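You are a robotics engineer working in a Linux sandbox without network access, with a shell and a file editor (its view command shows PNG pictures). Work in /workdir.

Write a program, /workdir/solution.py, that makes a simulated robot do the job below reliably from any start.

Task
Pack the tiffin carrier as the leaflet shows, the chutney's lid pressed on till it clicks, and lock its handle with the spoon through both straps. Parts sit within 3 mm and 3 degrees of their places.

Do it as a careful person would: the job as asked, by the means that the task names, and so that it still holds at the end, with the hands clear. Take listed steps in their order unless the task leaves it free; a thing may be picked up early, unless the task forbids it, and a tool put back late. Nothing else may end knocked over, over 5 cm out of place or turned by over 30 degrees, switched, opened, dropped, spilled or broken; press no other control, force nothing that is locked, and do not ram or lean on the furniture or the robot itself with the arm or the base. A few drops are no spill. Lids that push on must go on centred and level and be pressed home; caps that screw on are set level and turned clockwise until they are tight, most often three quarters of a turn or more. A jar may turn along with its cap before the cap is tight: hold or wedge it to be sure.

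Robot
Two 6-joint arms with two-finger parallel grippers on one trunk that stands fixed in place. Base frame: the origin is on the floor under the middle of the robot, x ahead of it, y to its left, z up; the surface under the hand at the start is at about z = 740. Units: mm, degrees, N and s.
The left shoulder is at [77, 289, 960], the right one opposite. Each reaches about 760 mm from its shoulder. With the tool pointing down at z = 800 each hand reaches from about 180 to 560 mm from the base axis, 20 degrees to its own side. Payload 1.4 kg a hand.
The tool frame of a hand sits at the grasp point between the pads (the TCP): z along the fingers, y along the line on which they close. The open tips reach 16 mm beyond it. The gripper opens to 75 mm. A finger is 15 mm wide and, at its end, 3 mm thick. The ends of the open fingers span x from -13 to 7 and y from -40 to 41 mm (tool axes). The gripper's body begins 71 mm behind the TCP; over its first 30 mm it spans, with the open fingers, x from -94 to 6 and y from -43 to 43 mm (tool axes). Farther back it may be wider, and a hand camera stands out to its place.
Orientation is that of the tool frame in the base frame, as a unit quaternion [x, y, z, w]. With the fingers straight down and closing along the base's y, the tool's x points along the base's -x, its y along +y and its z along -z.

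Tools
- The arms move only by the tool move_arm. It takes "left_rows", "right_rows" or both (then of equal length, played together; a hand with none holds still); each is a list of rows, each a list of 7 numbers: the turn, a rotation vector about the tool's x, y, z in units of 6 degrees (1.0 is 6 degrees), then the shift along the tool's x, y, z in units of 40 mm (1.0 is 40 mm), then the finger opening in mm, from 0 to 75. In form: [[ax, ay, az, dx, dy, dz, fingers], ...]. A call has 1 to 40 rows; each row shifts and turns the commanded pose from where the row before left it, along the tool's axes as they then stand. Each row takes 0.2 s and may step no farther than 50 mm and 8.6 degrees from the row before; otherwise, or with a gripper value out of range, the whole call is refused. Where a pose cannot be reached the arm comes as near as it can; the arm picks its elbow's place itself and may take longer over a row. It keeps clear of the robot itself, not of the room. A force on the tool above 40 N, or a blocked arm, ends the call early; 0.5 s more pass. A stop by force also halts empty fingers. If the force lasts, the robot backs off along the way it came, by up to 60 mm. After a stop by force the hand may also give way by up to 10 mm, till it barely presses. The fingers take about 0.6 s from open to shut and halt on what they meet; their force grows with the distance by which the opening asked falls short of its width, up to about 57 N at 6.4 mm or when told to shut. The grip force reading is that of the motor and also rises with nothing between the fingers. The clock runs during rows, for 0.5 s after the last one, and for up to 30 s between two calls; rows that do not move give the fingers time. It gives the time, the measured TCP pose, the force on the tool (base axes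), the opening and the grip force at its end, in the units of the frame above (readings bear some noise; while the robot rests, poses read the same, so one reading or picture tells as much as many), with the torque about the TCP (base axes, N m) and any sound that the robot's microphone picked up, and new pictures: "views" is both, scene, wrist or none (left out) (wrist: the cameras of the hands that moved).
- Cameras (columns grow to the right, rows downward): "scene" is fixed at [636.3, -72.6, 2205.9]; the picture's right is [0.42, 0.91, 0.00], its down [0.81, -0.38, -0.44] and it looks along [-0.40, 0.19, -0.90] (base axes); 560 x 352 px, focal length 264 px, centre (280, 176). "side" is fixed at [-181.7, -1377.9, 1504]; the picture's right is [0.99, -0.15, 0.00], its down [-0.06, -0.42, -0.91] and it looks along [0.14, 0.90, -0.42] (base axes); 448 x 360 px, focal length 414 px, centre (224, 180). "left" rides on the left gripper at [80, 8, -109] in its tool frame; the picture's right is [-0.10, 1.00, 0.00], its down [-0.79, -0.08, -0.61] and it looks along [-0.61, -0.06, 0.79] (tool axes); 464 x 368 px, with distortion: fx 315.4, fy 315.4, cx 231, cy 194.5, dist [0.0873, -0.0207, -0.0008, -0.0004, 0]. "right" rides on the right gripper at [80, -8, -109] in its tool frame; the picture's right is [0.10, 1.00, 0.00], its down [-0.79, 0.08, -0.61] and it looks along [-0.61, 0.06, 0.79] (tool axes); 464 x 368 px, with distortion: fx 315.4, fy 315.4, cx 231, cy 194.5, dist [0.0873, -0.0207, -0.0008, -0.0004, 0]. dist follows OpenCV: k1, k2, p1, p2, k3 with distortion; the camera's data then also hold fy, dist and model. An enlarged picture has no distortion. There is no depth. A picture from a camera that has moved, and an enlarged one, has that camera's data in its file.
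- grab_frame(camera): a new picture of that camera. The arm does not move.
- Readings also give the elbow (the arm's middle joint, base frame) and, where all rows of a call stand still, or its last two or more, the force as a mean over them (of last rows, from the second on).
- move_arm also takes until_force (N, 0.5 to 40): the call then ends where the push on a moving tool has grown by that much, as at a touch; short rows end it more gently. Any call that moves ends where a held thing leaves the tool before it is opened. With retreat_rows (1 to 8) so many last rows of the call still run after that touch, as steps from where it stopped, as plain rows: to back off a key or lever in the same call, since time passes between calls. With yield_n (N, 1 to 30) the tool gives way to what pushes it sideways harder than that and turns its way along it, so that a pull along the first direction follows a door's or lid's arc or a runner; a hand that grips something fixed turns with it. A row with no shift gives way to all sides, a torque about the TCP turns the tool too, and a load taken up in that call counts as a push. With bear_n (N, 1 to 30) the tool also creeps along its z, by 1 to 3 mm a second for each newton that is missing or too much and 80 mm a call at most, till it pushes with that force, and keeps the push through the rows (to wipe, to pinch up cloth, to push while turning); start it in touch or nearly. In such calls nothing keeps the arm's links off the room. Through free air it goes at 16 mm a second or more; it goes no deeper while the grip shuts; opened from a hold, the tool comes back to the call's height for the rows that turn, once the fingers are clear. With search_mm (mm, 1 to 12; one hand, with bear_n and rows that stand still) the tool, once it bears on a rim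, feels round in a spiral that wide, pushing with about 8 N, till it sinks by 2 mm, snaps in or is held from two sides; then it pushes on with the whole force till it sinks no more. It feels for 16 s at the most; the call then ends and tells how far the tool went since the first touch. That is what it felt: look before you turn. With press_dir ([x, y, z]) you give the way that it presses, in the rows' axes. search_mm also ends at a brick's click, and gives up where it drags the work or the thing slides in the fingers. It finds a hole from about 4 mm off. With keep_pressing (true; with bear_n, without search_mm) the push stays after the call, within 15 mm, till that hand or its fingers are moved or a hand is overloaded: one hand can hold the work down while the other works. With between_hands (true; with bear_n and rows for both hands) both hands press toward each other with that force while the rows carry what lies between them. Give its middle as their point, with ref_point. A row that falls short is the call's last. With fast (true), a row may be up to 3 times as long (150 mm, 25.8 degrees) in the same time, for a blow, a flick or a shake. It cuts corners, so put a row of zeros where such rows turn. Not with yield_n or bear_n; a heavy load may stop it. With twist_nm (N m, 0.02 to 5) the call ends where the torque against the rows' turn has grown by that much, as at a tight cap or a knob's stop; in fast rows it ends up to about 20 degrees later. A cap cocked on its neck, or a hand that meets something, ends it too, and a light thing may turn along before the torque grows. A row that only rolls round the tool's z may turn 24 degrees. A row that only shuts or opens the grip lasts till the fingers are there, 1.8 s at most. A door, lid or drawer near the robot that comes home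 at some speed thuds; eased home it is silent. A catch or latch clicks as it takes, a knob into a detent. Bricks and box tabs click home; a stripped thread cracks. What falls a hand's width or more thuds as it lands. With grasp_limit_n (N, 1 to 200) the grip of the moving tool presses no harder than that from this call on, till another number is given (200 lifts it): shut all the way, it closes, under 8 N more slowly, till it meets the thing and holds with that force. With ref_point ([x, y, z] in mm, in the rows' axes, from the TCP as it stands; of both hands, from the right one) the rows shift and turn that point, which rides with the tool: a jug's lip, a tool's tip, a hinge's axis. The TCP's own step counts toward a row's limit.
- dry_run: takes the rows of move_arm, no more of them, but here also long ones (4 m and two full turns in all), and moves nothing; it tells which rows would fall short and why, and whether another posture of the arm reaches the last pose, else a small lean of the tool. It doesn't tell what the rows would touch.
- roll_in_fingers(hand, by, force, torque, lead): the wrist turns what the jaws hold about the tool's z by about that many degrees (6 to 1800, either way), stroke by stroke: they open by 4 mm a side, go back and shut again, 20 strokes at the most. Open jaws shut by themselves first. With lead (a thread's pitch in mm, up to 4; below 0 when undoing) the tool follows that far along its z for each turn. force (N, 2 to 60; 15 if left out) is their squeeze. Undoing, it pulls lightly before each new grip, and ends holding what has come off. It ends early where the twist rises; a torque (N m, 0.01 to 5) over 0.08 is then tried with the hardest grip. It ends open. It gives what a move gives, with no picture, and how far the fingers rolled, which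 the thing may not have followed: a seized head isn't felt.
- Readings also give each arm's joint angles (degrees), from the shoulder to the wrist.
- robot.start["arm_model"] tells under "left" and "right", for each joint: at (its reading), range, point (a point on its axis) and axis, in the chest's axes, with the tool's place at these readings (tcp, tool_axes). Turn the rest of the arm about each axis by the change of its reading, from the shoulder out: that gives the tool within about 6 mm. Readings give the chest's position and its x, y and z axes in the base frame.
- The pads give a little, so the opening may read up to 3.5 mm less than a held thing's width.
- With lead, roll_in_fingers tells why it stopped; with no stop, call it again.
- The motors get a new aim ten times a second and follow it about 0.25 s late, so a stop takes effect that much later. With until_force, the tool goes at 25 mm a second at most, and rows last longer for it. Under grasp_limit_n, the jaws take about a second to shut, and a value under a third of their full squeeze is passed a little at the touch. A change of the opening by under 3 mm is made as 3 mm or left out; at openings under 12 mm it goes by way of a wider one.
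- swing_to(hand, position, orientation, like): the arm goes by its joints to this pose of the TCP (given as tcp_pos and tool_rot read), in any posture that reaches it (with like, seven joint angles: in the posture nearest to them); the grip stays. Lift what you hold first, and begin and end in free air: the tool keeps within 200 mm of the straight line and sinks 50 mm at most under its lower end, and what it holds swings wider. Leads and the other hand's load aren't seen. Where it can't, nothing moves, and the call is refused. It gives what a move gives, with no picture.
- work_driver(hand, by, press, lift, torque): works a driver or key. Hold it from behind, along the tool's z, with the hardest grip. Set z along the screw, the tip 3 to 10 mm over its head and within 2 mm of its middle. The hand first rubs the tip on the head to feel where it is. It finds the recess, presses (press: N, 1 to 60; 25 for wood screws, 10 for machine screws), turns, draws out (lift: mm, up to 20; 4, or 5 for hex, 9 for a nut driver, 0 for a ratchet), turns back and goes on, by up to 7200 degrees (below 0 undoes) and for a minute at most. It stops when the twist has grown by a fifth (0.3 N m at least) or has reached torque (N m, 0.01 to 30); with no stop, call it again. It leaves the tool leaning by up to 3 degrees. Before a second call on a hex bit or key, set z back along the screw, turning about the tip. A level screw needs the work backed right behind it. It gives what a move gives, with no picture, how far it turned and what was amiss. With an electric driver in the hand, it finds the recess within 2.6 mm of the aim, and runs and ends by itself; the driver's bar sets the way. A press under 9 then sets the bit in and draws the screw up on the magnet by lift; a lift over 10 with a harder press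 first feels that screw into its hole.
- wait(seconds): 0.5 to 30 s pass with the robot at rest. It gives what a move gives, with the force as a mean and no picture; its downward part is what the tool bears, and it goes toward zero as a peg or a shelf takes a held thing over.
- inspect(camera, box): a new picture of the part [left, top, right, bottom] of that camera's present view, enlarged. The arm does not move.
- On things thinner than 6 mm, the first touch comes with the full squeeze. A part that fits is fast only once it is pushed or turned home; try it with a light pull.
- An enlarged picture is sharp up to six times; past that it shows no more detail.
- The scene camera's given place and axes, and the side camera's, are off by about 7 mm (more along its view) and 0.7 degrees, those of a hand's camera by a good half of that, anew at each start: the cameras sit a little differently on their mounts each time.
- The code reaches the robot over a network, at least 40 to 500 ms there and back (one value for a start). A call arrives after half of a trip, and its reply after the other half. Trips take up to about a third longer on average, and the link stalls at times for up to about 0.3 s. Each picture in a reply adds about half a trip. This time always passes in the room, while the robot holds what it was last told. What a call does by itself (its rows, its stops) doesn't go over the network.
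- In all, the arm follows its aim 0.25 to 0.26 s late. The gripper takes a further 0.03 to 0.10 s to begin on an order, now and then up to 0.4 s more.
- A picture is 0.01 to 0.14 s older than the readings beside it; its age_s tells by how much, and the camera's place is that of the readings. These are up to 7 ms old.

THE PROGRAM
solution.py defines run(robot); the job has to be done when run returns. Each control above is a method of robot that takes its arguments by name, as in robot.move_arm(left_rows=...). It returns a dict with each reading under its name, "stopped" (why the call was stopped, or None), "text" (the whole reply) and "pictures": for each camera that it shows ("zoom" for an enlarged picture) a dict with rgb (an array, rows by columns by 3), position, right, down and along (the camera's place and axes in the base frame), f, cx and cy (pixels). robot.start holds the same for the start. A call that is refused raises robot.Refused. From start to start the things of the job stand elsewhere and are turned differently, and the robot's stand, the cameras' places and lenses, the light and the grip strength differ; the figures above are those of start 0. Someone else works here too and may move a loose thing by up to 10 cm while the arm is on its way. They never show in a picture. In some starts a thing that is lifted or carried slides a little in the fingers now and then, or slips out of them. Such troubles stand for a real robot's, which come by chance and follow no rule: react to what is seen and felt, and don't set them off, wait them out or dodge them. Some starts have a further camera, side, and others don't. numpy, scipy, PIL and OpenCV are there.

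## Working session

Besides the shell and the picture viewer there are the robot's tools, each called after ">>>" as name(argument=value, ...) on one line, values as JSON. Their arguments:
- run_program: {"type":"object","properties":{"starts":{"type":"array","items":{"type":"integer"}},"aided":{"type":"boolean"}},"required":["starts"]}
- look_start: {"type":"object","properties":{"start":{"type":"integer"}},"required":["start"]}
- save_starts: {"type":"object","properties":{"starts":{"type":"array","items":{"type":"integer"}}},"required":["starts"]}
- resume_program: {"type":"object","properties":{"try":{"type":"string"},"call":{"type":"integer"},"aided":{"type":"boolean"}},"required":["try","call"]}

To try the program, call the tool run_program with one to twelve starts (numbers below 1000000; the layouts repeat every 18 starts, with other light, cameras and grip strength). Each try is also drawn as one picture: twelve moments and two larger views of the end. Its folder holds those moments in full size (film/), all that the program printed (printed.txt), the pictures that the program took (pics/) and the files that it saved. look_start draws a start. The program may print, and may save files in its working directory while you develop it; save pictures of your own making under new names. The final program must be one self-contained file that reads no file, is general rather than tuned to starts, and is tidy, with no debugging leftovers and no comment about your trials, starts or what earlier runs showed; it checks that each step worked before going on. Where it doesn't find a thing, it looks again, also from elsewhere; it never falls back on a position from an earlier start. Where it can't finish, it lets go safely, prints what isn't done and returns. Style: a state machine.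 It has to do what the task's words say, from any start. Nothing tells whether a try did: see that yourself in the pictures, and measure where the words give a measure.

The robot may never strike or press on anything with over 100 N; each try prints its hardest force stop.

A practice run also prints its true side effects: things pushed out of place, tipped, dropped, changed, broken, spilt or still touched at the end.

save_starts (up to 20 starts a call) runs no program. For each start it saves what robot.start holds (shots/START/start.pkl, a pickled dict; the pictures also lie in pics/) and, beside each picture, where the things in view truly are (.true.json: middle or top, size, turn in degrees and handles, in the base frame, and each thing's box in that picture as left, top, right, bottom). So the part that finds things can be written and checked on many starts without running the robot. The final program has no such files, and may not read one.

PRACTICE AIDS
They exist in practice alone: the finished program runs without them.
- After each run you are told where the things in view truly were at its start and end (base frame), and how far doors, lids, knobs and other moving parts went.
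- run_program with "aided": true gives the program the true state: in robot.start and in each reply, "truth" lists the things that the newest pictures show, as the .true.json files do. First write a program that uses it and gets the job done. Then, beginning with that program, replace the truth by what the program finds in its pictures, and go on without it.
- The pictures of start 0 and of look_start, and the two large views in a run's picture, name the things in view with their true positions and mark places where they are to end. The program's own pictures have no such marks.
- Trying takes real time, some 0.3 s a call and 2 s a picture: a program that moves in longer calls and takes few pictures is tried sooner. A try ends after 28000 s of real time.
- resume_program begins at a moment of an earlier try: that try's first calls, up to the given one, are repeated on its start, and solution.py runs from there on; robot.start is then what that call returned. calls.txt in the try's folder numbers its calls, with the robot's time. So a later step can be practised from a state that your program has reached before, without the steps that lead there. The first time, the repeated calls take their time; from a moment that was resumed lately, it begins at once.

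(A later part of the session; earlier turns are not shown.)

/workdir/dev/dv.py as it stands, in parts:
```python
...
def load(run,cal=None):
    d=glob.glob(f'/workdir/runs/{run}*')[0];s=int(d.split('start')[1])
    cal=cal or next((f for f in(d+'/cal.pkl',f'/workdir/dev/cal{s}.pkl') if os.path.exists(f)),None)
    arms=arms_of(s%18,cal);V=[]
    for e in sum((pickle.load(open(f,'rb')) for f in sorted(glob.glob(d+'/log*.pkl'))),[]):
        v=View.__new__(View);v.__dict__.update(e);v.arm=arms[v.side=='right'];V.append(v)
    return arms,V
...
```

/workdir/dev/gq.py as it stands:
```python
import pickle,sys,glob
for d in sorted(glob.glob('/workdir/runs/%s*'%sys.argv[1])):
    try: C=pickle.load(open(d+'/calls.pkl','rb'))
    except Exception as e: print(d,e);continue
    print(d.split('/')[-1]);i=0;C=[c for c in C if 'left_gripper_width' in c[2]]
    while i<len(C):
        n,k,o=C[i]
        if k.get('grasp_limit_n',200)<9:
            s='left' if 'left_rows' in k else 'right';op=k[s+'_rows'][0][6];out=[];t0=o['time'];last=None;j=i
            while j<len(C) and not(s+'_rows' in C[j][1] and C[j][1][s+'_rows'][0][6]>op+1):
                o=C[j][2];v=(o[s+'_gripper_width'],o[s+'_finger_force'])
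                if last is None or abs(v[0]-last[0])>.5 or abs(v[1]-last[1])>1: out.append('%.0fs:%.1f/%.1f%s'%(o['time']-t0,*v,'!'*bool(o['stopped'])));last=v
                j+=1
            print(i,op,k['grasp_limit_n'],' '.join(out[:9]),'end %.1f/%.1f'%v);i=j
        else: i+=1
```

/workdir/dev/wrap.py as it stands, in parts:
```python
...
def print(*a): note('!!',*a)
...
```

```bash
cd /workdir; awk '$1>=150 && $1<=375' runs/045_start50/trace.txt | grep -v ' F[0-9]' | grep -v 'settle' | cut -c1-150; grep -n "PADDU: Grip\|IDLI: Grip\|LADDU: Grip\|self.hold" dev/src044/i_plan.py dev/src041/i_plan.py dev/src039/i_plan.py | cut -c1-200
```

```text
153 fingers l (75,) 74.9 0.0
153 -- choose 44 454
153 -- check 44 454
157 == PLACED [-0.6 -0.2 0.9] t0.3 
157 -- choose 48 454
159 == MOVE 4 paddu r 0,0,10 41,0,10 m-2.5 
160 fingers r (51,) 50.9 0.1
169 fingers r (30, 3) 35.7 2.7
174 -- sight 52 454
176 -- bring 52 454
179 -- lower 52 454
187 -- release 52 454
188 fingers r (42,) 41.8 0.1
192 fingers r (75,) 74.9 0.0
192 -- choose 52 454
192 -- check 52 454
196 == PLACED [-1.3 -0.7 -0.1] t0.0 [1, 2, 3]
196 -- choose 56 454
198 == MOVE 2 paddu r 40,25,10 96,25,10 m-2.7 
199 fingers r (51,) 50.5 0.0
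209 fingers r (30, 3) 36.5 2.2
213 -- sight 60 454
215 -- bring 61 454
218 -- lower 61 454
231 -- release 65 454
232 fingers r (42,) 41.4 0.1
236 fingers r (75,) 74.5 0.1
236 -- choose 65 454
236 -- check 65 454
240 !! OFF [2.1 1.2 -0.3] t0.0 [1]
240 -- choose 68 454
242 == NUDGE 2 paddu r 96,25,10 96,25,10 m0.0 
243 fingers r (42,) 41.4 0.1
251 fingers r (30, 3) 36.1 1.8
254 -- release 71 454
255 fingers r (42,) 42.6 0.1
259 fingers r (75,) 74.9 0.0
259 -- choose 71 454
259 -- check 71 454
263 !! OFF [1.1 1.4 0.2] t0.0 [1]
263 -- choose 74 454
265 == NUDGE 2 paddu r 97,25,10 97,25,10 m0.0 
266 fingers r (42,) 42.2 0.1
281 fingers r (30, 3) 33.4 4.7
283 -- release 77 454
284 fingers r (42,) 42.2 0.1
288 fingers r (75,) 74.9 0.2
288 -- choose 77 454
288 -- check 77 454
292 == PLACED [1.1 0.3 -0.4] t0.0 [1]
292 -- choose 80 454
294 == MOVE 3 paddu r 60,0,-10 66,0,-10 m-6.1 
295 fingers r (51,) 50.9 0.0
305 fingers r (30, 3) 35.3 5.7
309 -- sight 100 454
311 -- bring 100 454
314 -- lower 100 454
324 -- release 100 454
325 fingers r (42,) 41.8 0.1
329 fingers r (75,) 74.9 0.0
329 -- choose 100 454
329 -- check 100 454
333 == PLACED [-0.2 -1.5 -1.] t0.0 [1]
333 -- choose 104 454
335 == MOVE 1 paddu r -70,25,-10 26,25,-10 m-3.4 
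336 fingers r (51,) 50.5 0.0
343 fingers r (30, 3) 34.6 3.9
347 -- sight 106 454
349 -- bring 106 454
350 !! move_arm stopped in row 15 (right hand): the held thing left the tool; the commanded pose is now the measured one ['heard: thud', 'stopped in r
350 !! Setback: the right arm was stopped: stopped in row 15 (right hand): the held thing left the tool; the commanded pose is now the measured one
350 -- recover 106 454
351 fingers r (30.0, 3) 30.4 0.1
352 fingers r (42,) 42.2 0.1
353 fingers r (75,) 74.9 0.1
353 -- choose 106 454
353 -- search 106 454
dev/src044/i_plan.py:13:        self.approach, self.hold, self.release = openings
dev/src044/i_plan.py:31:    PADDU: Grip((0, 0, 13), [(-1.5, 11)], 40, (51, 34.3, 42), AS_BALL, rolls=np.arange(-15, 16, 5)),
dev/src044/i_plan.py:32:    IDLI: Grip((0, 0, 10), [(-1.5, 11)], 46, (56, 42, 48), AS_BALL, rolls=np.arange(-8, 9, 4), roll_cost=6),
dev/src044/i_plan.py:33:    LADDU: Grip((0, 0, 15), [(-2, 10)], 34, (46, 31.5, 36.5), AS_BALL, rolls=np.arange(-15, 16, 5)),
dev/src041/i_plan.py:29:    PADDU: Grip((0, 0, 13), (-1.5, 11), (40, 51, 42), 3, AS_BALL, rolls=np.arange(-15, 16, 5)),
dev/src041/i_plan.py:30:    IDLI: Grip((0, 0, 10), (-1.5, 11), (46, 56, 48), 3, AS_BALL, rolls=np.arange(-8, 9, 4), roll_cost=6),
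dev/src041/i_plan.py:31:    LADDU: Grip((0, 0, 15), (-2, 10), (34, 46, 36.5), 2, AS_BALL, rolls=np.arange(-15, 16, 5)),
dev/src039/i_plan.py:29:    PADDU: Grip((0, 0, 13), (-1.5, 11), (40, 51, 42), 2, AS_BALL, rolls=np.arange(-15, 16, 5)),
dev/src039/i_plan.py:30:    IDLI: Grip((0, 0, 10), (-1.5, 11), (46, 56, 48), 2, AS_BALL, rolls=np.arange(-8, 9, 4), roll_cost=6),
dev/src039/i_plan.py:31:    LADDU: Grip((0, 0, 15), (-2, 10), (34, 46, 36.5), 2, AS_BALL, rolls=np.arange(-15, 16, 5)),
```

```bash
cd /workdir; ls runs/045_start50 | grep -v '^state\|^log' | head -20; ls runs | tail -50 | tr '\n' ' '; for d in runs/039* runs/04*; do grep -h "left the tool" $d/trace.txt 2>/dev/null | grep move_arm | awk -v d=$d '{print d, $1, $7, $8, ($0 ~ /thud/ ? "THUD" : "")}'; done
```

```text
calls.pkl
calls.txt
film
film.png
fits.pkl
pics
printed.txt
solution.py
trace.txt
017_start0 018_start0 019_start0 020_start0 021_start0 022_start0 023_start0 024_start0 025_start0 026_start0 027_start0 028_start0 029_start0 030_start0 031_start0 032_start0 033_start0 034_start0 035_start0 036_start0 037_start0 038_start0 039_start1 039_start2 039_start5 039_start6 040_start2 041_start21 041_start22 041_start29 042_start21 043_start21 044_start25 044_start26 044_start27 044_start28 044_start30 044_start31 044_start32 044_start34 045_start23 045_start33 045_start35 045_start36 045_start39 045_start44 045_start46 045_start47 045_start48 045_start50 runs/039_start1 397 6 (right 
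runs/039_start2 870 8 (left 
runs/039_start6 555 6 (right 
runs/041_start21 271 2 (left 
runs/044_start25 175 5 (left 
runs/044_start25 219 5 (left 
runs/044_start26 187 3 (left 
runs/044_start26 352 4 (left 
runs/044_start26 437 5 (right 
runs/044_start26 508 12 (left 
runs/044_start26 581 3 (left 
runs/044_start26 609 3 (left 
runs/044_start26 639 4 (left 
runs/044_start26 715 4 (left 
runs/044_start26 755 4 (left 
runs/044_start26 811 4 (left 
runs/044_start27 203 5 (left 
runs/044_start27 291 5 (right 
runs/044_start27 309 4 (right 
runs/044_start27 310 2 (right 
runs/044_start27 355 5 (left 
runs/044_start28 176 3 (left 
runs/044_start28 265 4 (left 
runs/044_start28 425 4 (left 
runs/044_start28 527 4 (left 
runs/044_start28 605 4 (left 
runs/044_start28 685 4 (left 
runs/044_start28 902 3 (left 
runs/044_start30 245 5 (left 
runs/044_start30 381 4 (left 
runs/044_start30 492 1 (left 
runs/044_start30 541 5 (left 
runs/044_start30 732 5 (right 
runs/044_start31 211 5 (left 
runs/044_start31 308 4 (left 
runs/044_start31 846 4 (right 
runs/044_start32 223 4 (right 
runs/044_start32 260 5 (right 
runs/044_start32 339 4 (right 
runs/044_start32 576 5 (right 
runs/044_start34 302 4 (right 
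runs/044_start34 470 5 (right 
runs/044_start34 549 5 (right 
runs/044_start34 597 4 (left 
runs/044_start34 1033 4 (right 
runs/044_start34 1078 4 (right 
runs/044_start34 1412 4 (right 
runs/045_start46 169 8 (left 
runs/045_start47 121 8 (left 
runs/045_start47 393 6 (right 
runs/045_start50 350 15 (right THUD
```

```bash
cd /workdir; awk '$1>=343 && $1<=450' runs/045_start50/trace.txt | cut -c1-170 | head -50; echo; awk '$1>=160 && $1<=180' runs/045_start46/trace.txt | cut -c1-170
```

```text
343 fingers r (30, 3) 34.6 3.9
345 settle r [306.6 -282.7 806.1] [0.9 0.8 0.5 0.3 -0.3 -0.2] F [1.2 -0.4 -2.5]
346 settle r [307.1 -272.4 829.6] [-0.5 -0.3 -0.8 0 -0.2 -0.1] F [0.8 -0.4 -2.6]
347 F58 paddu [92] [307 -278.5 806.5] d [0 0.1 0.3 0 0 0.] sup 0.98 seen 0.66 [0.3 0 0.4 0 0 0.]
347 -- sight 106 454
349 F59 tin [93] [414.9 13 743.2] d [1.2 0 0 0 0 -0.] sup 0.98 seen 0.72 [0.2 0.2 0.3 0 0 0.]
349 -- bring 106 454
350 !! move_arm stopped in row 15 (right hand): the held thing left the tool; the commanded pose is now the measured one ['heard: thud', 'stopped in row 15 (right hand): 
350 !! Setback: the right arm was stopped: stopped in row 15 (right hand): the held thing left the tool; the commanded pose is now the measured one
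350 -- recover 106 454
351 fingers r (30.0, 3) 30.4 0.1
352 fingers r (42,) 42.2 0.1
353 fingers r (75,) 74.9 0.1
353 -- choose 106 454
353 -- search 106 454
422 F60 paddu [125, 123, 124] [716 571.4 740.5] d [-2.2 -1.8 -1.5 0 0 -0.] sup 0.52 seen 3.00 [0.4 0.4 0.6 0 0 0.]
422 F61 paddu [125, 123, 124] [719.2 568.9 746.5] d [4 -4.3 -1.7 0 0 0.] sup 0.52 seen 3.00 [0.5 0.4 0.6 0 0 0.]
422 F62 paddu [125, 123, 124] [742.7 562.6 749.5] d [-2.5 -1.7 1.3 0 0 0.] sup 0.43 seen 3.00 [0.5 0.3 0.6 0 0 0.]
422 F63 paddu [125, 123, 124] [743.7 577.4 747.5] d [-1.5 4.2 5.5 0 0 -0.] sup 0.63 seen 3.00 [0.4 0.3 0.5 0 0 0.]
422 F64 paddu [125, 123, 124] [741.5 637.8 737.5] d [-9.8 -4.4 -4.5 0 0 -0.] sup 0.42 seen 3.00 [0.6 0.6 0.8 0 0 0.]
422 F65 paddu [125, 123, 124] [753.8 638.4 750.5] d [2.6 -0.8 2.3 0 0 -0.] sup 0.41 seen 3.00 [0.6 0.5 0.6 0 0 0.]
428 F66 paddu [126, 128, 127] [716.6 587.7 741.1] d [-1.6 2.4 -0.9 0 0 -0.] sup 0.67 seen 3.00 [0.5 0.3 0.6 0 0 0.]
428 F67 paddu [126, 128, 127] [713.1 587.1 748.2] d [0.9 -1.2 0 0 0 0.] sup 0.64 seen 3.00 [0.5 0.3 0.6 0 0 0.]
428 F68 paddu [126, 128, 127] [754.5 605.4 753.2] d [-5.8 -0.9 5 0 0 0.] sup 0.61 seen 3.00 [0.4 0.3 0.5 0 0 0.]
434 F69 paddu [129, 130, 131] [715.7 569.8 754.] d [-2.6 -3.4 5.9 0 0 0.] sup 0.57 seen 2.98 [0.3 0.3 0.3 0 0 0.]
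434 F70 paddu [129, 130, 131] [722.4 573 740.7] d [1.1 -3.2 -1.3 0 0 -0.] sup 0.64 seen 3.00 [0.3 0.3 0.3 0 0 0.]
434 F71 paddu [129, 130, 131] [763.2 650.6 745.7] d [-0.1 2.4 -2.5 0 0 0.] sup 0.53 seen 2.95 [0.4 0.4 0.4 0 0 0.]
434 F72 paddu [129, 130, 131] [763.4 651 745.3] d [-2.9 -3.3 3.3 0 0 0.] sup 0.50 seen 2.95 [0.4 0.5 0.4 0 0 0.]
434 F73 paddu [129, 130, 131] [765.7 581.4 738.1] d [-3.5 -0.9 -3.9 0 0 0.] sup 0.50 seen 3.00 [0.4 0.4 0.4 0 0 0.]
434 F74 paddu [129, 130, 131] [754.3 582.5 739.7] d [-12 3.2 -8.5 0 0 0.] sup 0.45 seen 3.00 [0.5 0.5 0.5 0 0 0.]
440 F75 paddu [132, 133, 134] [722.4 572.8 742.7] d [1.2 -3.4 0.7 0 0 -0.] sup 0.61 seen 3.00 [0.5 0.4 0.9 0 0 0.]
440 F76 paddu [132, 133, 134] [717.7 570.4 751.6] d [-0.5 -2.8 3.4 0 0 -0.] sup 0.62 seen 3.00 [0.5 0.4 0.9 0 0 0.]
447 !! Setback: the paddu is not to be seen
447 -- recover 121 454
447 -- choose 121 454
447 -- search 121 454

161 settle l [292.8 -55 769.1] [0.5 -0.4 -0.6 -0.2 0.2 0.2] F [0.2 -1.1 -0.1]
161 settle l [292.8 -55 769.1] [0.5 -0.4 -0.6 -0.2 0.2 0.2] F [0.2 -1.1 -0.1]
162 fingers l (30, 3) 35.5 2.7
164 settle l [288.6 -53.8 807.7] [0.4 1.7 -0.9 0.1 0.2 0.2] F [0.9 1.2 -1.6]
165 settle l [284.5 -53.1 833.6] [0.7 1.2 2.1 0.2 -0.3 0.] F [0.8 0.9 -1.7]
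166 F12 paddu [59] [285.9 -53.9 812.5] d [-0.5 -0.6 0 0 0 -0.] sup 1.00 seen 0.66 [0.3 0 0.4 0 0 0.]
166 -- sight 50 450
168 F13 tin [60] [431.7 103.3 742.3] d [-1 0.6 1.1 0 0 -0.] sup 0.97 seen 0.57 [0.1 0.1 0.4 0 0 0.]
168 -- bring 50 450
169 !! move_arm stopped in row 8 (left hand): the held thing left the tool; the commanded pose is now the measured one ['stopped in row 8 (left hand): the held thing left
169 !! Setback: the left arm was stopped: stopped in row 8 (left hand): the held thing left the tool; the commanded pose is now the measured one
169 -- recover 50 450
170 fingers l (30.0, 3) 30.6 0.1
171 fingers l (42,) 41.5 0.0
172 settle l [408.4 118.5 863.1] [0.2 -0.1 -1.6 0.1 0.1 0.] F [-3.3 2.7 0.6]
173 settle l [409.2 113.1 889.8] [-0.3 0.1 -1.7 -0.2 0.3 -0.] F [-3.2 2.8 -0.6]
174 settle l [410.1 107.6 916.6] [0.6 0.3 -1.8 0.3 0.1 0.] F [-5 4.5 -2.]
175 fingers l (75,) 74.5 0.1
175 -- choose 50 450
175 -- search 50 450
```

```bash
cd /workdir; python3 - <<'E'
import json,glob
for s in (11,14,12):
    seen={}
    for f in glob.glob('shots/%d/pics/*.true.json'%s):
        d=json.load(open(f))
        L=d if isinstance(d,list) else d.get('things',d)
        for t in (L if isinstance(L,list) else L.values()):
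            if 'paddu' in t['name'] or 'idli' in t['name'] or 'leaf' in t['name'] or 'tray' in t['name']: seen[t['name']]={k:v for k,v in t.items() if k not in('name','box')}
    print(s); [print('  ',k,v) for k,v in sorted(seen.items())]
E
awk '$1>=160 && $1<=520' runs/045_start47/trace.txt | grep ' F[0-9]* paddu\|==\|!!' | cut -c1-130; sed -n 1,60p dev/wrap.py | head -5; tail -3 runs/045_start47/calls.txt | cut -c1-200
```

```text
11
   fried paddu dumpling {'centre': [504.0, -356.0, 757.0], 'size': [40.0, 38.0, 26.0], 'yaw': -35.0, 'tilt': 0, 'foot_top_z': [744.0, 770.0]}
   small idli {'centre': [634.0, -354.0, 750.0], 'size': [46.0, 44.0, 20.0], 'yaw': 63.0, 'tilt': 0, 'foot_top_z': [740.0, 760.0]}
14
   fried paddu dumpling {'centre': [376.0, -118.0, 757.0], 'size': [40.0, 38.0, 26.0], 'yaw': 24.0, 'tilt': 0, 'foot_top_z': [744.0, 770.0]}
   small idli {'centre': [456.0, -121.0, 754.0], 'size': [46.0, 44.0, 20.0], 'yaw': 135.0, 'tilt': 0, 'foot_top_z': [744.0, 764.0]}
12
   fried paddu dumpling {'centre': [430.0, -161.0, 757.0], 'size': [40.0, 38.0, 26.0], 'yaw': 15.0, 'tilt': 0, 'foot_top_z': [744.0, 770.0]}
   small idli {'centre': [501.0, -233.0, 754.0], 'size': [46.0, 44.0, 20.0], 'yaw': -83.0, 'tilt': 0, 'foot_top_z': [744.0, 764.0]}
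190 == PLACED [0.2 0.6 0.2] t0.8 
192 == MOVE 2 paddu l 40,5,-10 2,5,-10 m-2.9 
195 F19 paddu [64] [321 -156.8 744.8] d [0.2 -0.3 0.2 0 0 0.] sup 1.00 seen 1.00 [0.3 0.1 0.6 0 0 0.]
197 F20 paddu [65] [320.6 -156.6 744.9] d [-0.4 0.2 0.1 0 0 0.] sup 1.00 seen 1.00 [0.3 0.1 0.5 0 0 0.]
206 F21 paddu [66] [311.7 -153.3 807.1] d [0.2 0.1 -0.1 0 0 0.] sup 0.74 seen 0.67 [0.3 0 0.4 0 0 0.]
206 F22 paddu [66] [312.1 -153.1 806.5] d [0.5 0.3 -0.7 0 0 0.] sup 0.77 seen 0.67 [0.4 0 0.5 0 0 0.]
206 F23 paddu [66] [313.2 -152.6 804.9] d [1.6 0.8 -2.3 0 0 0.] sup 0.91 seen 0.69 [0.4 0 0.6 0 0 0.]
210 F25 paddu [68] [471.6 -5.7 807.5] d [-0.3 0 0.1 0 0 0.] sup 1.00 seen 0.69 [0.2 0 0.3 0 0 0.]
236 F29 paddu [70, 71] [468.8 -4.7 748.1] d [-1.1 0.8 0.3 0 0 0.] sup 0.99 seen 1.66 [0.1 0.1 0.2 0 0 0.]
236 !! OFF [-1 -1.7 0.3] t0.0 [1]
237 == NUDGE 2 paddu l 2,0,-10 2,0,-10 m0.0 
241 F30 paddu [72] [467.3 -5 748.] d [-1.4 -0.4 -0.1 0 0 -0.] sup 1.00 seen 0.72 [0.3 0.1 0.6 0 0 0.]
244 F31 paddu [73] [468.8 -4.9 748.1] d [1.5 0.2 0.1 0 0 0.] sup 0.95 seen 0.58 [0.3 0.1 0.5 0 0 0.]
264 F34 paddu [74, 75] [470.1 -6.3 748.2] d [0.1 0.4 -0.3 0 0 0.] sup 0.99 seen 1.52 [0.1 0.1 0.2 0 0 0.]
264 == PLACED [0.1 -0.1 -0.3] t0.0 [1]
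265 == MOVE 1 paddu r -50,25,-10 122,25,-10 m-4.7 
268 F35 paddu [76] [321.2 -237.3 745.] d [-0.4 -0.8 0.6 0 0 -0.] sup 1.00 seen 1.00 [0.3 0.4 0.5 0 0 0.]
271 F36 paddu [77] [321.6 -237.4 745.4] d [0.4 -0.1 0.4 0 0 0.] sup 1.00 seen 1.00 [0.3 0.4 0.4 0 0 0.]
278 !! Setback: the paddu has slipped out of the fingers
287 F37 paddu [80, 79, 81] [314.8 -220.5 744.5] d [-0.2 -2.5 -4 0 0 -0.] sup 0.86 seen 3.00 [0.2 0.2 0.2 0 0 0.]
287 F38 paddu [80, 79, 81] [314.9 -220.5 744.4] d [-0.1 -5.6 2.4 0 0 -0.] sup 0.86 seen 3.00 [0.2 0.2 0.2 0 0 0.]
289 == MOVE 1 paddu r 30,25,-10 122,25,-10 m-4.7 
292 F39 paddu [82] [502.8 -352.5 744.7] d [0.4 3.3 0.3 0 0 -0.] sup 0.41 seen 1.00 [0.5 0.3 0.6 0 0 0.]
292 F40 paddu [82] [492.3 -348.3 742.5] d [-10.2 7.5 -1.9 0 0 0.] sup 0.45 seen 1.00 [0.7 0.4 0.8 0 0 0.]
292 !! Setback: the paddu is not where it was
301 F41 paddu [84, 83, 85] [465.7 -320.1 745.1] d [1 -1.5 -3.4 0 0 0.] sup 1.00 seen 3.00 [0.2 0.2 0.2 0 0 0.]
301 F42 paddu [84, 83, 85] [465.7 -320.1 745.] d [-1.9 -1.5 3 0 0 0.] sup 1.00 seen 3.00 [0.2 0.2 0.2 0 0 0.]
305 == MOVE 1 paddu r 100,25,-10 122,25,-10 m-4.7 
308 F43 paddu [86] [315.1 -217.7 745.3] d [0.2 2.8 0.8 0 0 -0.] sup 1.00 seen 1.00 [0.1 0.5 0.5 0 0 0.]
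310 F44 paddu [87] [315 -218.5 745.5] d [-0.1 -0.7 0.3 0 0 0.] sup 1.00 seen 1.00 [0.1 0.5 0.4 0 0 0.]
318 F45 paddu [88] [312 -238.7 806.4] d [0.1 -0.2 -0.4 0 0 -0.] sup 0.90 seen 0.62 [0.3 0 0.4 0 0 0.]
323 F47 paddu [90] [484.5 39.6 811.3] d [0 0 0.1 0 0 0.] sup 0.93 seen 0.64 [0.2 0 0.3 0 0 0.]
327 F50 paddu [91, 92] [486.5 40.6 810.2] d [1.7 0.6 -1.2 0 0 -0.] sup 0.89 seen 1.45 [0.3 0.1 0.1 0 0 0.]
327 !! Setback: no free way for the left arm
332 F51 paddu [93] [320.9 -235.5 799.8] d [-0.2 0.5 0.8 0 0 0.] sup 0.68 seen 0.64 [0.2 0 0.3 0 0 0.]
332 F52 paddu [93] [320.9 -236.5 800.6] d [-0.2 -0.5 1.7 0 0 0.] sup 0.80 seen 0.62 [0.4 0 0.6 0 0 0.]
332 F53 paddu [93] [320.7 -240.6 803.9] d [-0.4 -4.6 5 0 0 0.] sup 0.66 seen 0.59 [0.4 0 0.6 0 0 0.]
346 == MOVE 1 paddu r 20,0,15 -28,0,15 m-6.4 
349 F54 paddu [94] [322.4 -316.4 745.5] d [0 0.1 0.3 0 0 0.] sup 1.00 seen 1.00 [0.2 0.2 0.6 0 0 0.]
351 F55 paddu [95] [322.2 -316.8 745.7] d [-0.2 -0.4 0.2 0 0 -0.] sup 1.00 seen 1.00 [0.2 0.3 0.5 0 0 0.]
358 F56 paddu [96] [324.7 -327.3 809.5] d [-0.3 -0.1 0 0 0 -0.] sup 0.90 seen 0.64 [0.3 0 0.4 0 0 0.]
362 F58 paddu [98] [483.7 37.5 813.] d [0 0.1 -0.3 0 0 -0.] sup 0.85 seen 0.64 [0.2 0 0.3 0 0 0.]
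382 F62 paddu [100, 101] [485.7 37.2 747.] d [0.1 0.2 0.1 0 0 0.] sup 1.00 seen 1.67 [0.1 0.1 0.2 0 0 0.]
382 F63 paddu [100, 101] [470.4 -7.1 747.2] d [-1 -0.3 0.6 0 0 -0.] sup 1.00 seen 1.41 [0.1 0.1 0.1 0 0 0.]
382 == PLACED [-0.3 0.2 0.1] t0.0 
383 == MOVE 4 paddu r 95,10,0 55,10,0 m-0.2 RELAY
386 F64 paddu [102] [320.3 -237 744.8] d [-1.5 -0.2 0.3 0 0 -0.] sup 1.00 seen 1.00 [0.1 0.4 0.6 0 0 0.]
388 F65 paddu [103] [320.5 -236.5 745.] d [0.2 0.4 0.3 0 0 -0.] sup 1.00 seen 1.00 [0.1 0.4 0.5 0 0 0.]
393 !! move_arm stopped in row 6 (right hand): the held thing left the tool; the commanded pose is now the measured one ['stopped 
393 !! Setback: the right arm was stopped: stopped in row 6 (right hand): the held thing left the tool; the commanded pose is now 
404 F66 paddu [105, 106, 104] [322.6 -236.5 746.5] d [0.9 1.7 -0.4 0 0 0.] sup 0.84 seen 3.00 [0.2 0.2 0.3 0 0 0.]
404 F67 paddu [105, 104, 106] [322.7 -236.6 746.3] d [-2 4.6 4.3 0 0 0.] sup 0.85 seen 3.00 [0.2 0.2 0.3 0 0 0.]
406 == MOVE 4 paddu r -10,10,0 55,10,0 m-0.2 RELAY
409 F68 paddu [107] [465.6 -320.9 744.9] d [-0.1 -0.9 -0.2 0 0 0.] sup 1.00 seen 1.00 [0.4 0.1 0.6 0 0 0.]
411 F69 paddu [108] [465.8 -320.5 744.9] d [0.2 0.5 0.1 0 0 0.] sup 1.00 seen 1.00 [0.4 0.1 0.5 0 0 0.]
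418 F70 paddu [109] [460.1 -318.8 809.2] d [0.2 0 -0.4 0 0 -0.] sup 1.00 seen 0.66 [0.3 0 0.4 0 0 0.]
420 F71 paddu [110] [372.4 79 794.3] d [0 0 -0.1 0 0 -0.] sup 1.00 seen 0.66 [0.2 0 0.3 0 0 0.]
439 == MOVE 4 paddu l 15,25,-10 -48,25,-10 m-2.1 
442 F72 paddu [111] [370.8 80.2 740.3] d [0.1 -0.2 0.3 0 0 0.] sup 1.00 seen 1.00 [0.5 0.1 0.5 0 0 0.]
446 F73 paddu [112] [371.1 79.9 740.5] d [0.3 -0.2 0.2 0 0 0.] sup 1.00 seen 1.00 [0.6 0.1 0.4 0 0 0.]
456 F74 paddu [113] [352 80.5 802.8] d [0.5 0.1 0 0 0 0.] sup 0.93 seen 0.66 [0.3 0 0.4 0 0 0.]
461 F76 paddu [115] [513.8 -23.3 810.8] d [0 0 -0.1 0 0 0.] sup 1.00 seen 0.64 [0.2 0 0.3 0 0 0.]
465 F79 paddu [116, 117] [512.8 -27 809.9] d [-1 -3.8 -0.8 0 0 -0.] sup 0.84 seen 1.19 [0.1 0.2 0.2 0 0 0.]
465 F80 paddu [116, 117] [512.7 -27.1 809.9] d [-1.1 -3.9 -0.8 0 0 -0.] sup 0.87 seen 1.19 [0.1 0.2 0.2 0 0 0.]
487 F83 paddu [118, 119] [514 -20.7 746.6] d [1 -0.1 -0.7 0 0 0.] sup 0.99 seen 1.91 [0.2 0.1 0.2 0 0 0.]
487 F84 paddu [118, 119] [486.3 36.9 746.7] d [1.6 0 -0.8 0 0 0.] sup 0.99 seen 1.45 [0.1 0.1 0.2 0 0 0.]
487 F85 paddu [118, 119] [471.1 -7.6 746.8] d [1.7 -0.3 -0.8 0 0 0.] sup 0.99 seen 1.48 [0.1 0.1 0.2 0 0 0.]
487 == PLACED [-0.2 0.4 -0.7] t0.0 [3]
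488 == MOVE 3 paddu r 30,25,10 17,25,10 m-4.5 
491 F86 paddu [120] [317.6 -238.4 746.] d [-5 -1.9 -0.5 0 0 0.] sup 0.73 seen 1.00 [0.4 0.4 0.5 0 0 0.]
491 F87 paddu [120] [317.7 -238.3 745.9] d [-4.9 -1.8 -0.6 0 0 0.] sup 0.72 seen 1.00 [0.6 0.5 0.7 0 0 0.]
493 F88 paddu [121] [318.6 -237.5 745.4] d [1 0.8 -0.6 0 0 -0.] sup 0.73 seen 1.00 [0.5 0.4 0.4 0 0 0.]
493 F89 paddu [121] [316.5 -238.8 746.8] d [-1.2 -0.4 0.8 0 0 -0.] sup 0.73 seen 1.00 [0.6 0.5 0.6 0 0 0.]
501 F90 paddu [122] [305.7 -252.5 806.8] d [0.4 0.2 0.3 0 0 0.] sup 0.80 seen 0.62 [0.3 0 0.4 0 0 0.]
501 F91 paddu [122] [306.3 -252.1 806.5] d [1.1 0.6 0.1 0 0 0.] sup 0.82 seen 0.62 [0.4 0 0.6 0 0 0.]
501 F92 paddu [122] [312 -248 802.5] d [6.8 4.7 -3.9 0 0 0.] sup 0.76 seen 0.70 [0.5 0 0.7 0 0 0.]
506 F94 paddu [124] [527.1 23.5 810.7] d [-0.2 0 -0.5 0 0 0.] sup 0.73 seen 0.64 [0.2 0 0.3 0 0 0.]
506 F95 paddu [124] [527.2 23.6 810.6] d [-0.1 0.1 -0.6 0 0 0.] sup 0.71 seen 0.64 [0.4 0 0.6 0 0 0.]
506 F96 paddu [124] [534.9 26.7 806.9] d [7.5 3.2 -4.3 0 0 0.] sup 0.85 seen 0.72 [0.4 0 0.7 0 0 0.]
510 F99 paddu [125, 126] [531.2 24.2 811.] d [3.3 1.2 -0.5 0 0 0.] sup 0.83 seen 0.94 [0.1 0.2 0.3 0 0 0.]
510 F100 paddu [125, 126] [526.3 26.5 816.8] d [-1.6 3.5 5.4 0 0 0.] sup 0.83 seen 0.94 [0.1 0.2 0.3 0 0 0.]
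_run=run
CALLS=[];FITS=[];TRACE=open('trace.txt','w')
np.set_printoptions(suppress=True,linewidth=170,precision=1)
import re
CALL0=[0]
1411 3035.1 s inspect
1412 3040.4 s move_arm
1413 3045.9 s move_arm
```

View /workdir/runs/045_start50/film.png

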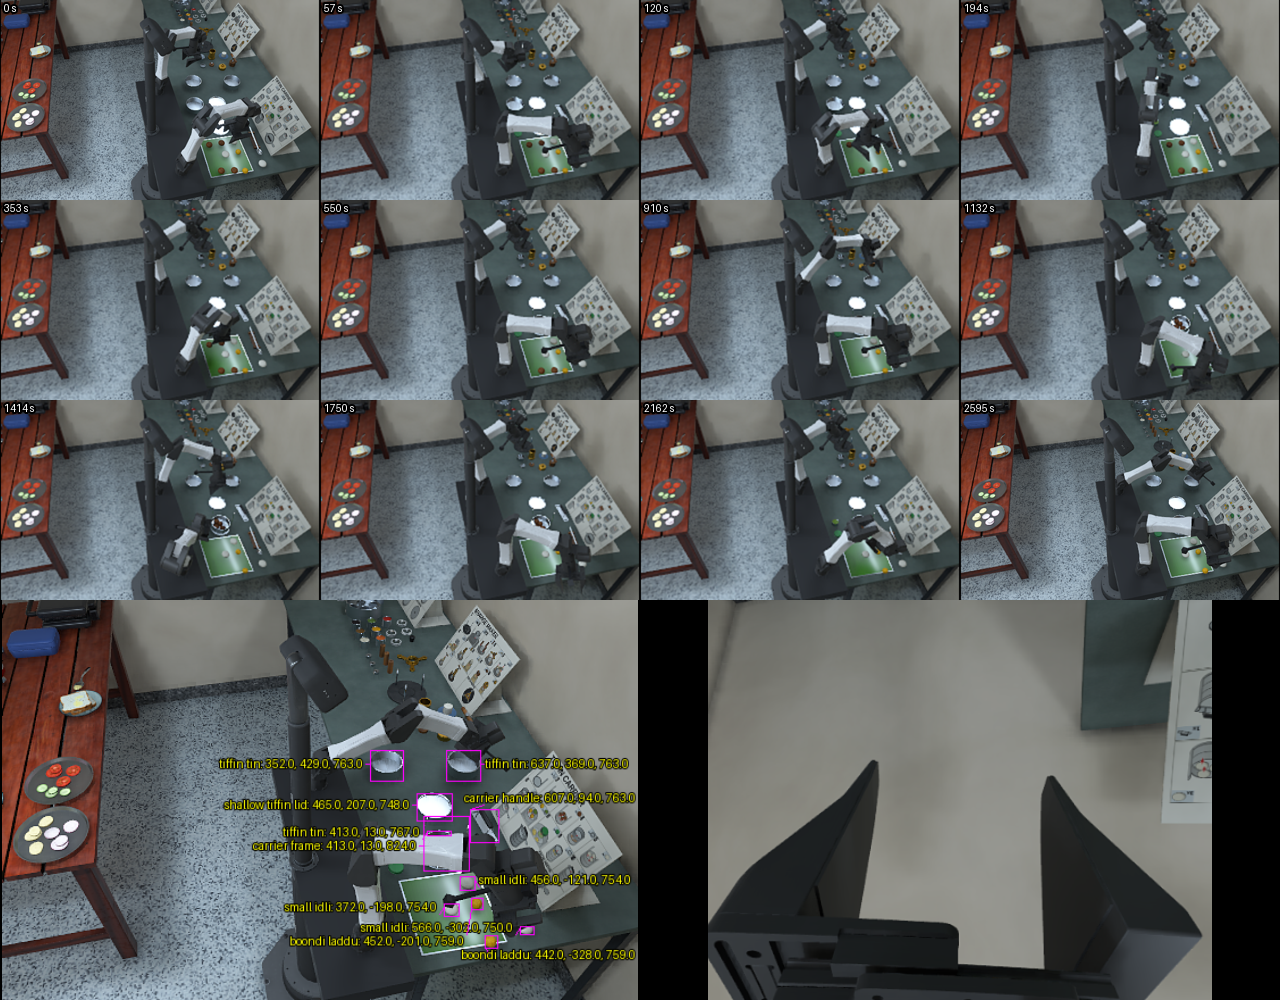

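```bash
cd /workdir; grep -n -A32 "^def seize" dev/src044/j_hands.py | tail -18; grep -n -A16 "def fingers" src/c_arm.py; cd dev; for s in 25 26 27 28; do python3 gq.py 044_start$s | cut -c1-130 | head -3; done
```

```text
68-    arm.settle(goal, 1.1, tries=5)
69-    arm.fingers(grip.hold, grip.force)
70-    if not grip.holds(arm):
71-        arm.fingers(move.opening)
72-        raise Lost(thing)
73-    arm.held, arm.grip = thing, grip
74-    arm.grasp = shift(*(inverse(arm.pose) @ goal)[:3, 3] * [1, 0, 1]) @ inverse(move.grasp)
75-    room.things.remove(thing)
76-
77-
78-def refit_load(room, arm, views, spread, **options):
79-    """Measures how the held thing lies between the pads, along which it may slide and turn."""
80-    shape = arm.held.shape
81-    squeezed = [[middle, (radii[0], arm.width / 2 + 0.4, radii[2])] for middle, radii in shape.balls]
82-    thing = Thing(Shape(shape.name, balls=squeezed, soft=True) if shape.soft else shape, arm.pose @ arm.grasp)
83-    refit(room, thing, views, spread, arm.pose, arm.held, **options)
84-    arm.grasp = inverse(arm.pose) @ thing.pose
85-
266:    def fingers(self, opening, force=200):
267-        """Moves the fingers, with the joints' springs let down so that friction holds the arm still."""
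268-        self.opening = float(np.clip(opening, 0, 75))
269-        for _ in range(3):
270-            rest = self.q + self.load / 2 * self.sag(self.q)
271-            with suppress(Setback):
272-                self.send(in_rows(self.chain, np.array([self.aim] + 5 * [rest])), grasp_limit_n=force)
273-                break
274-        self.load = self.doubt[12] = self.doubt[:, 12] = 0.0
275-        self.doubt[12, 12] = 1.0
276-
277-    # Camera
278-
279-    def look(self):
280-        return View(self, self.robot.grab_frame(camera=self.side)["pictures"][self.side])
281-
282-    def look_at(self, points):
044_start25
044_start26
044_start27
044_start28
```

```bash
cd /workdir; cat src/c_arm.py
```

```text
# ----------------------------------------------------------------------------------------------
# Arms
# ----------------------------------------------------------------------------------------------

JOINTS = [0, 1, 3, 4, 5, 6]                                  # the third reading is no real joint
FRICTION_LAG = np.array([0.24, 0.27, 0.2, 0.27, 0.33, 0.3])  # degrees that a joint trails its aim
LOADED_LAG = np.array([0, 0.05, 0.05, 0.2, 0.4, 0])          # further degrees for each N m on it
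GEAR_PLAY = np.array([0.16, 0.03, 0.015, 0.02, 0.05, 0.04])  # degrees that a link trails its motor
DROOP = np.array([0, 0, 0, 0.09, 0.06, 0.01])                # degrees of play that weight takes up
FLEX = np.array([0, 0.04, 0.055, 0.25, 0.66, 0.48])          # degrees per N m behind the motor
MOST_BASE_ERROR = 8.0                                        # degrees that it amounts to in a joint
STIFFNESS = np.array([1.4, 1.4, 1.4, 0.175, 0.175, 0.175])   # N m per degree of the motors' springs
AIM_JITTER = np.repeat([0.7, 0.12], 3)                       # scatter of the tool's aim in each row
AIM_DOUBT = np.repeat([2.0, 0.35], 3)                        # how well it is known after a stop
LINK_MASSES = (1.47, 0.98, 0.47, 0.4, 0.65)


class Chain:
    """Kinematics of one arm: base swivel, three parallel hinges, wrist swivel and roll."""

    def __init__(self, model, chest):
        self.zero = np.array(model["at"])[JOINTS]
        self.limits = np.array(model["range"])[JOINTS]
        self.points = np.array(model["point"])[JOINTS] + chest
        self.axes = unit(np.array(model["axis"])[JOINTS])
        rot = Rotation.from_matrix(np.transpose(model["tool_axes"])).as_matrix()
        self.tool = pose(rot, np.array(model["tcp"]) + chest)
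        square = np.array([0.0, 0, 90, 90, 90, 0])
        self.tool, self.points, self.axes = self.frames(square)
        self.zero = square

    def frames(self, q):
        """Tool pose, and a point and the axis of each joint."""
        m, points, axes = np.broadcast_to(np.eye(4), q.shape[:-1] + (4, 4)), [], []
        for i, (point, axis) in enumerate(zip(self.points, self.axes)):
            points.append(transform(m, point))
            axes.append(m[..., :3, :3] @ axis)
            rot = turn(axis, q[..., i] - self.zero[i])
            m = m @ pose(rot, point - rot @ point)
        return m @ self.tool, np.stack(points, -2), np.stack(axes, -2)

    def forward(self, q):
        return self.frames(q)[0]

    def jacobian(self, q, point):
        """Shift of a point on the hand, and the hand's turn, per degree of each joint."""
        _, points, axes = self.frames(q)
        return np.swapaxes(np.concatenate([np.radians(np.cross(axes, point - points)), axes], -1), -1, -2)

    def backward(self, tool):
        """Joint angles with the elbow up; nan where the arm is too short."""
        base, shoulder, elbow, hinge, swivel, roll = self.points
        centre = np.array([roll[0], roll[1], swivel[2]])
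        wrist = transform(tool, transform(inverse(self.tool), centre))
        azimuth = heading_of(wrist - base)
        rot = turn(EZ, -azimuth) @ tool[..., :3, :3] @ self.tool[:3, :3].T
        lean = np.arctan2(rot[..., 0, 2], rot[..., 2, 2])
        side = -np.degrees(np.arcsin(np.clip(rot[..., 1, 2], -1, 1)))
        spin = np.degrees(np.arctan2(rot[..., 1, 0], rot[..., 1, 1]))
        drop = hinge[2] - centre[2]
        out = length((wrist - base)[..., :2]) + drop * np.sin(lean) - (shoulder[0] - base[0])
        up = wrist[..., 2] + drop * np.cos(lean) - shoulder[2]
        upper, fore, span = length(elbow - shoulder), length(hinge - elbow), np.hypot(out, up)
        with np.errstate(invalid="ignore"):
            lift = np.arctan2(out, up) - np.arccos((upper**2 + span**2 - fore**2) / (2 * upper * span))
            bend = np.arccos((span**2 - upper**2 - fore**2) / (2 * upper * fore))
        bend = bend - np.arctan2(*(hinge - elbow)[[0, 2]])
        angles = [azimuth * np.sign(self.axes[0, 2]), np.degrees(lift), np.degrees(bend),
                  np.degrees(lean - lift - bend), side * np.sign(self.axes[4, 0]),
                  spin * np.sign(self.axes[5, 2])]
        return self.zero + np.stack(angles, -1)

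    def margin(self, q):
        """Degrees left to the nearest joint limit or to a nearly straight elbow."""
        room = np.minimum(q - self.limits[:, 0], self.limits[:, 1] - q).min(-1)
        return np.nan_to_num(np.minimum(room, (q[..., 2] - 32) / 2), nan=-99)

    def weight_torques(self, q):
        tool, points, axes = self.frames(q)
        middles = (points[..., 1:3, :] + points[..., 2:4, :]) / 2
        hand = transform(tool, [-35, 0, -100])
        centres = [middles[..., 0, :], middles[..., 1, :], points[..., 4, :], points[..., 5, :], hand]
        torques = np.zeros(q.shape)
        for link, (mass, centre) in enumerate(zip(LINK_MASSES, centres), 2):
            lever = np.cross(axes, centre[..., None, :] - points)[..., 2] / 1000
            torques[..., :link] -= 9.81 * mass * lever[..., :link]
        return torques


class Arm:
    """One arm. Its poses are true ones: the calibration is applied to the motors' readings."""

    def __init__(self, robot, side):
        self.robot, self.side = robot, side
        self.sign = 1 if side == "left" else -1
        model = robot.start["arm_model"][side]
        self.chain = Chain(model, np.round(robot.start["chest position"]))
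        self.q = np.array(model["at"])[JOINTS]
        self.read_mount = inverse(self.chain.forward(self.q)) @ camera_pose(robot.start["pictures"][side])
        self.mount = self.read_mount.copy()
        self.offsets, self.base_error, self.flex = np.zeros(6), np.zeros(6), FLEX.copy()
        self.play, self.levelling = np.zeros(6), np.eye(4)
        self.aim, self.lag, self.load = self.q.copy(), FRICTION_LAG.copy(), 0.0
        self.doubt = np.diag(np.r_[AIM_DOUBT, np.full(6, 0.06), 0] ** 2)
        self.opening, self.way_back = 75.0, []
        self.twin, self.held, self.grip, self.grasp = None, None, None, None
        self.read(robot.start)
        self.first_view = View(self, robot.start["pictures"][side])

    # Readings

    def read(self, reply):
        """Takes in a reply; the rounded joint angles are sharpened with the tool's pose."""
        q = np.array(reply[self.side + "_joint angles"])[JOINTS]
        rot = Rotation.from_quat(reply[self.side + "_tool_rot"]).as_matrix()
        tool = pose(rot, reply[self.side + "_tcp_pos"])
        weights = np.array([0.3, 0.3, 0.3, 0.6, 0.6, 0.6])
        jac = self.chain.jacobian(q, tool[:3, 3]) * weights[:, None]
        miss = twist_between(self.chain.forward(q), tool) * weights
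        q = q + np.linalg.solve(jac.T @ jac + np.eye(6), jac.T @ miss)
        self.play = np.clip(self.play - (q - self.q), -GEAR_PLAY, GEAR_PLAY)
        self.q = q
        self.width, self.reply = reply[self.side + "_gripper_width"], reply

    def link_angles(self, q, play=0.0):
        """The true angles behind the motors' readings."""
        torques = self.chain.weight_torques(q)
        base = np.linalg.solve(self.chain.jacobian(q, self.chain.points[0]), self.base_error)
        base /= np.maximum(1, np.abs(base).max(-1, keepdims=True) / MOST_BASE_ERROR)
        return q + self.offsets + base + self.flex * torques + DROOP * np.tanh(torques / 0.02) + play

    def pose_at(self, q, play=0.0):
        return self.levelling @ self.chain.forward(self.link_angles(q, play))

    @property
    def pose(self):
        return self.pose_at(self.q, self.play)

    def joints_for(self, tool, rounds=5):
        links = self.chain.backward(inverse(self.levelling) @ tool)
        q = links - self.offsets
        for _ in range(rounds):
            q = q + links - self.link_angles(q)
        return q

    # Motion

    def send(self, aims, **options):
        """Plays joint aims as rows of move_arm."""
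        tools = self.chain.forward(np.vstack([self.aim, aims]))
        steps = inverse(tools[:-1]) @ tools[1:]
        rows = np.c_[to_rotvec(steps[:, :3, :3]) / 6, steps[:, :3, 3] / 40,
                     np.full(len(steps), self.opening)]
        for first in range(0, len(rows), 40):
            chunk = {self.side + "_rows": rows[first:first + 40].tolist()}
            leaning = "leant on" in self.reply["text"]
            self.read(self.robot.move_arm(**chunk, **options))
            self.twin.read(self.reply)
            self.aim = aims[first:first + 40][-1].copy()
            if self.reply["stopped"] or "out of reach" in self.reply["text"]:
                for arm in (self, self.twin):
                    arm.aim = arm.q.copy()
                    arm.doubt[:6, :6] += np.diag(AIM_DOUBT**2)
                raise Setback("the %s arm was stopped: %s" % (self.side, self.reply["stopped"] or "out of reach"))
            if "leant on" in self.reply["text"] and not leaning:
                raise Setback("the %s arm touches something" % self.side)

    def sag(self, q):
        """Degrees by which each joint gives way for a newton of load."""
        return np.degrees(self.chain.jacobian(q, self.chain.forward(q)[:3, 3])[2]) / 1000 / STIFFNESS

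    def jitter(self):
        """Covariance of where the joints come to rest after a move."""
        by_aim = np.linalg.inv(self.chain.jacobian(self.q, self.chain.forward(self.q)[:3, 3])) * AIM_JITTER
        return by_aim @ by_aim.T + 0.08**2 * np.eye(6)

    def follow(self, path):
        """Moves through joint angles, aiming ahead of each moving joint by its friction lag."""
        start = self.q
        moves = np.diff(np.vstack([start, path]), axis=0)
        ways = np.sign(moves) * (np.abs(moves).sum(0) > 0.03)
        lags = self.lag + LOADED_LAG * np.abs(self.chain.weight_torques(path))
        aims = np.clip(path + ways * lags + self.load * self.sag(path[-1]), *(self.chain.limits + [1, -1]).T)
        aims = in_rows(self.chain, np.vstack([self.aim, aims]))
        self.send(np.vstack([aims, aims[-1] + 0.003, aims[-1]]))
        self.learn(ways[-1], lags[-1], self.q - start)
        self.play = np.where(np.abs(moves[-1]) > 2 * GEAR_PLAY, -GEAR_PLAY * ways[-1], self.play)

    def learn(self, ways, lags, moved):
        """Kalman update, from the joints that were to move, of the commanded pose (which the robot
        does not tell), of the friction lags and of the load."""
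        used, sag, jitter = np.flatnonzero(ways), self.sag(self.q), self.jitter()
        by_aim = np.linalg.inv(self.chain.jacobian(self.q, np.array([400, 0, 800])))
        effect = np.c_[by_aim, np.diag(ways), sag]
        self.doubt += np.diag(np.r_[AIM_DOUBT / 35, np.full(6, 0.002), 0] ** 2)
        spread = effect @ self.doubt @ effect.T + jitter
        usual = np.sqrt(np.diag(spread))
        surprise = self.aim - self.q - self.load * sag - ways * (lags - 0.5 * usual * (np.abs(moved) < 0.04))
        gain = self.doubt @ effect[used].T @ np.linalg.inv(spread[np.ix_(used, used)])
        change = gain @ np.clip(surprise, -2 * usual, 2 * usual)[used]
        self.doubt -= gain @ effect[used] @ self.doubt
        if not self.way_back and length((surprise / usual)[used]) > 6:
            self.doubt[:6, :6] += np.diag(AIM_DOUBT**2)
        self.aim, self.lag, self.load = self.aim - by_aim @ change[:6], self.lag + change[6:12], self.load + change[12]

    def correction(self, miss, point, weights):
        """The joint step against a miss that moves only those joints which are worth their jitter."""
        links, jitter = self.link_angles(self.q), self.jitter()
        gearing = (self.link_angles(self.q + np.eye(6)) - links).T
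        jac = weights @ self.chain.jacobian(links, transform(self.pose, point)) @ gearing
        best, step = np.inf, np.zeros(6)
        for used in grid(*[(0, 1)] * 6)[1:]:
            part = jac * used
            trial = np.linalg.solve(part.T @ part + 1e-3 * np.eye(6), part.T @ miss)
            cost = np.sum((miss - part @ trial) ** 2) + 0.5 * np.trace(part @ jitter @ part.T)
            if cost < best:
                best, step = cost, trial
        return step + np.where(step != 0, self.play + GEAR_PLAY * np.sign(step), 0)

    def settle(self, goal, within, point=(0, 0, 0), tries=14, loose=np.zeros(3)):
        """Brings a point of the hand to its goal by small corrections. A miss in the loose direction counts less."""
        ref, weights = pose(at=point), np.diag([1, 1, 1, 1.2, 1.2, 1.2])
        weights[:3, :3] -= 0.6 * np.outer(loose, loose)
        for attempt in range(tries):
            miss = weights @ twist_between(self.pose @ ref, goal @ ref)
            if max(length(miss[:3]), 0.7 * length(miss[3:])) < within * (1 + 0.04 * attempt):
                break
            self.follow((self.q + self.correction(miss, point, weights))[None])

    def glide(self, goal, step=15.0):
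        """Moves the hand along a straight line."""
        start = self.pose
        twist = twist_between(start, goal)
        count = int(max(length(twist[:3]) / step, length(twist[3:]) / 4)) + 1
        path = self.joints_for(nudged(start, np.linspace(0, 1, count + 1)[1:, None] * twist))
        if self.chain.margin(path).min() < -4:
            raise Setback("the %s arm cannot reach there" % self.side)
        travel = path[-1] - self.q - self.play
        still = np.abs(path - self.q - self.play).max(0) < 0.12
        self.follow(np.where(still, self.q, path + GEAR_PLAY * np.sign(travel)))

    def creep(self, goal, stride, within, point=(0, 0, 0), tries=3):
        """Moves a point of the hand along a straight line, bringing it back into line after each
        stride. False if something bars the way."""
        travel = (goal - self.pose)[:3, 3]
        way = travel / max(length(travel), 8)
        for share in np.linspace(1, 0, int(length(travel) / stride) + 2)[1:]:
            stop = shift(*-share * travel) @ goal
            self.glide(stop, step=5)
            self.settle(stop, within, point, tries, way)
            if (transform(stop, point) - transform(self.pose, point)) @ way > 4:
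                return False
        return True

    def swing(self, *postures, step=5.0):
        """Moves along straight lines in joint space."""
        self.follow(joint_path([self.q, *postures], step)[1:])

    def bear(self, rest, point, force):
        """From joint angles at which a point of the hand touches something, winds up the joints'
        springs so that the point pushes with a force."""
        jac = self.chain.jacobian(self.link_angles(rest), transform(self.pose_at(rest), point))
        aim = rest + np.degrees(jac[:3]).T @ force / 1000 / STIFFNESS
        self.send(in_rows(self.chain, np.linspace(self.aim, aim, 6)[[0, 1, 2, 3, 4, 5, 5, 5]]))

    def fingers(self, opening, force=200):
        """Moves the fingers, with the joints' springs let down so that friction holds the arm still."""
        self.opening = float(np.clip(opening, 0, 75))
        for _ in range(3):
            rest = self.q + self.load / 2 * self.sag(self.q)
            with suppress(Setback):
                self.send(in_rows(self.chain, np.array([self.aim] + 5 * [rest])), grasp_limit_n=force)
                break
        self.load = self.doubt[12] = self.doubt[:, 12] = 0.0
        self.doubt[12, 12] = 1.0

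    # Camera

    def look(self):
        return View(self, self.robot.grab_frame(camera=self.side)["pictures"][self.side])

    def look_at(self, points):
        """An enlarged picture of some points, with at most four pixels to the millimetre."""
        first, size = self.first_view, np.array(self.first_view.rgb.shape[1::-1])
        local = transform(inverse(self.pose @ self.mount), points)
        pixels = np.clip(first.project(transform(first.pose, local)), 0, size)
        share = max(((np.ptp(pixels, axis=0) + 44) / size).max(), first.focal / (4 * length(local).mean()))
        half = size * np.clip(share, 0.18, 1) / 2
        middle = np.clip((pixels.min(0) + pixels.max(0)) / 2, half, size - half)
        box = np.rint([*(middle - half), *(middle + half)]).astype(int).tolist()
        return View(self, self.robot.inspect(camera=self.side, box=box)["pictures"]["zoom"])


def joint_path(postures, step):
    parts = [np.asarray(postures[0], float)[None]]
    for a, b in itertools.pairwise(np.asarray(postures, float)):
        parts.append(np.linspace(a, b, int(np.abs(b - a).max() / step) + 2)[1:])
    return np.vstack(parts)


def in_rows(chain, aims):
    """Subdivides joint aims so that no step is too long for a row. The first aim is left out."""
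    tools = chain.forward(aims)
    steps = inverse(tools[:-1]) @ tools[1:]
    counts = np.maximum(length(steps[:, :3, 3]) / 42, length(to_rotvec(steps[:, :3, :3])) / 7.5)
    return np.vstack([np.linspace(a, b, int(n) + 2)[1:] for a, b, n in zip(aims, aims[1:], counts)])
```

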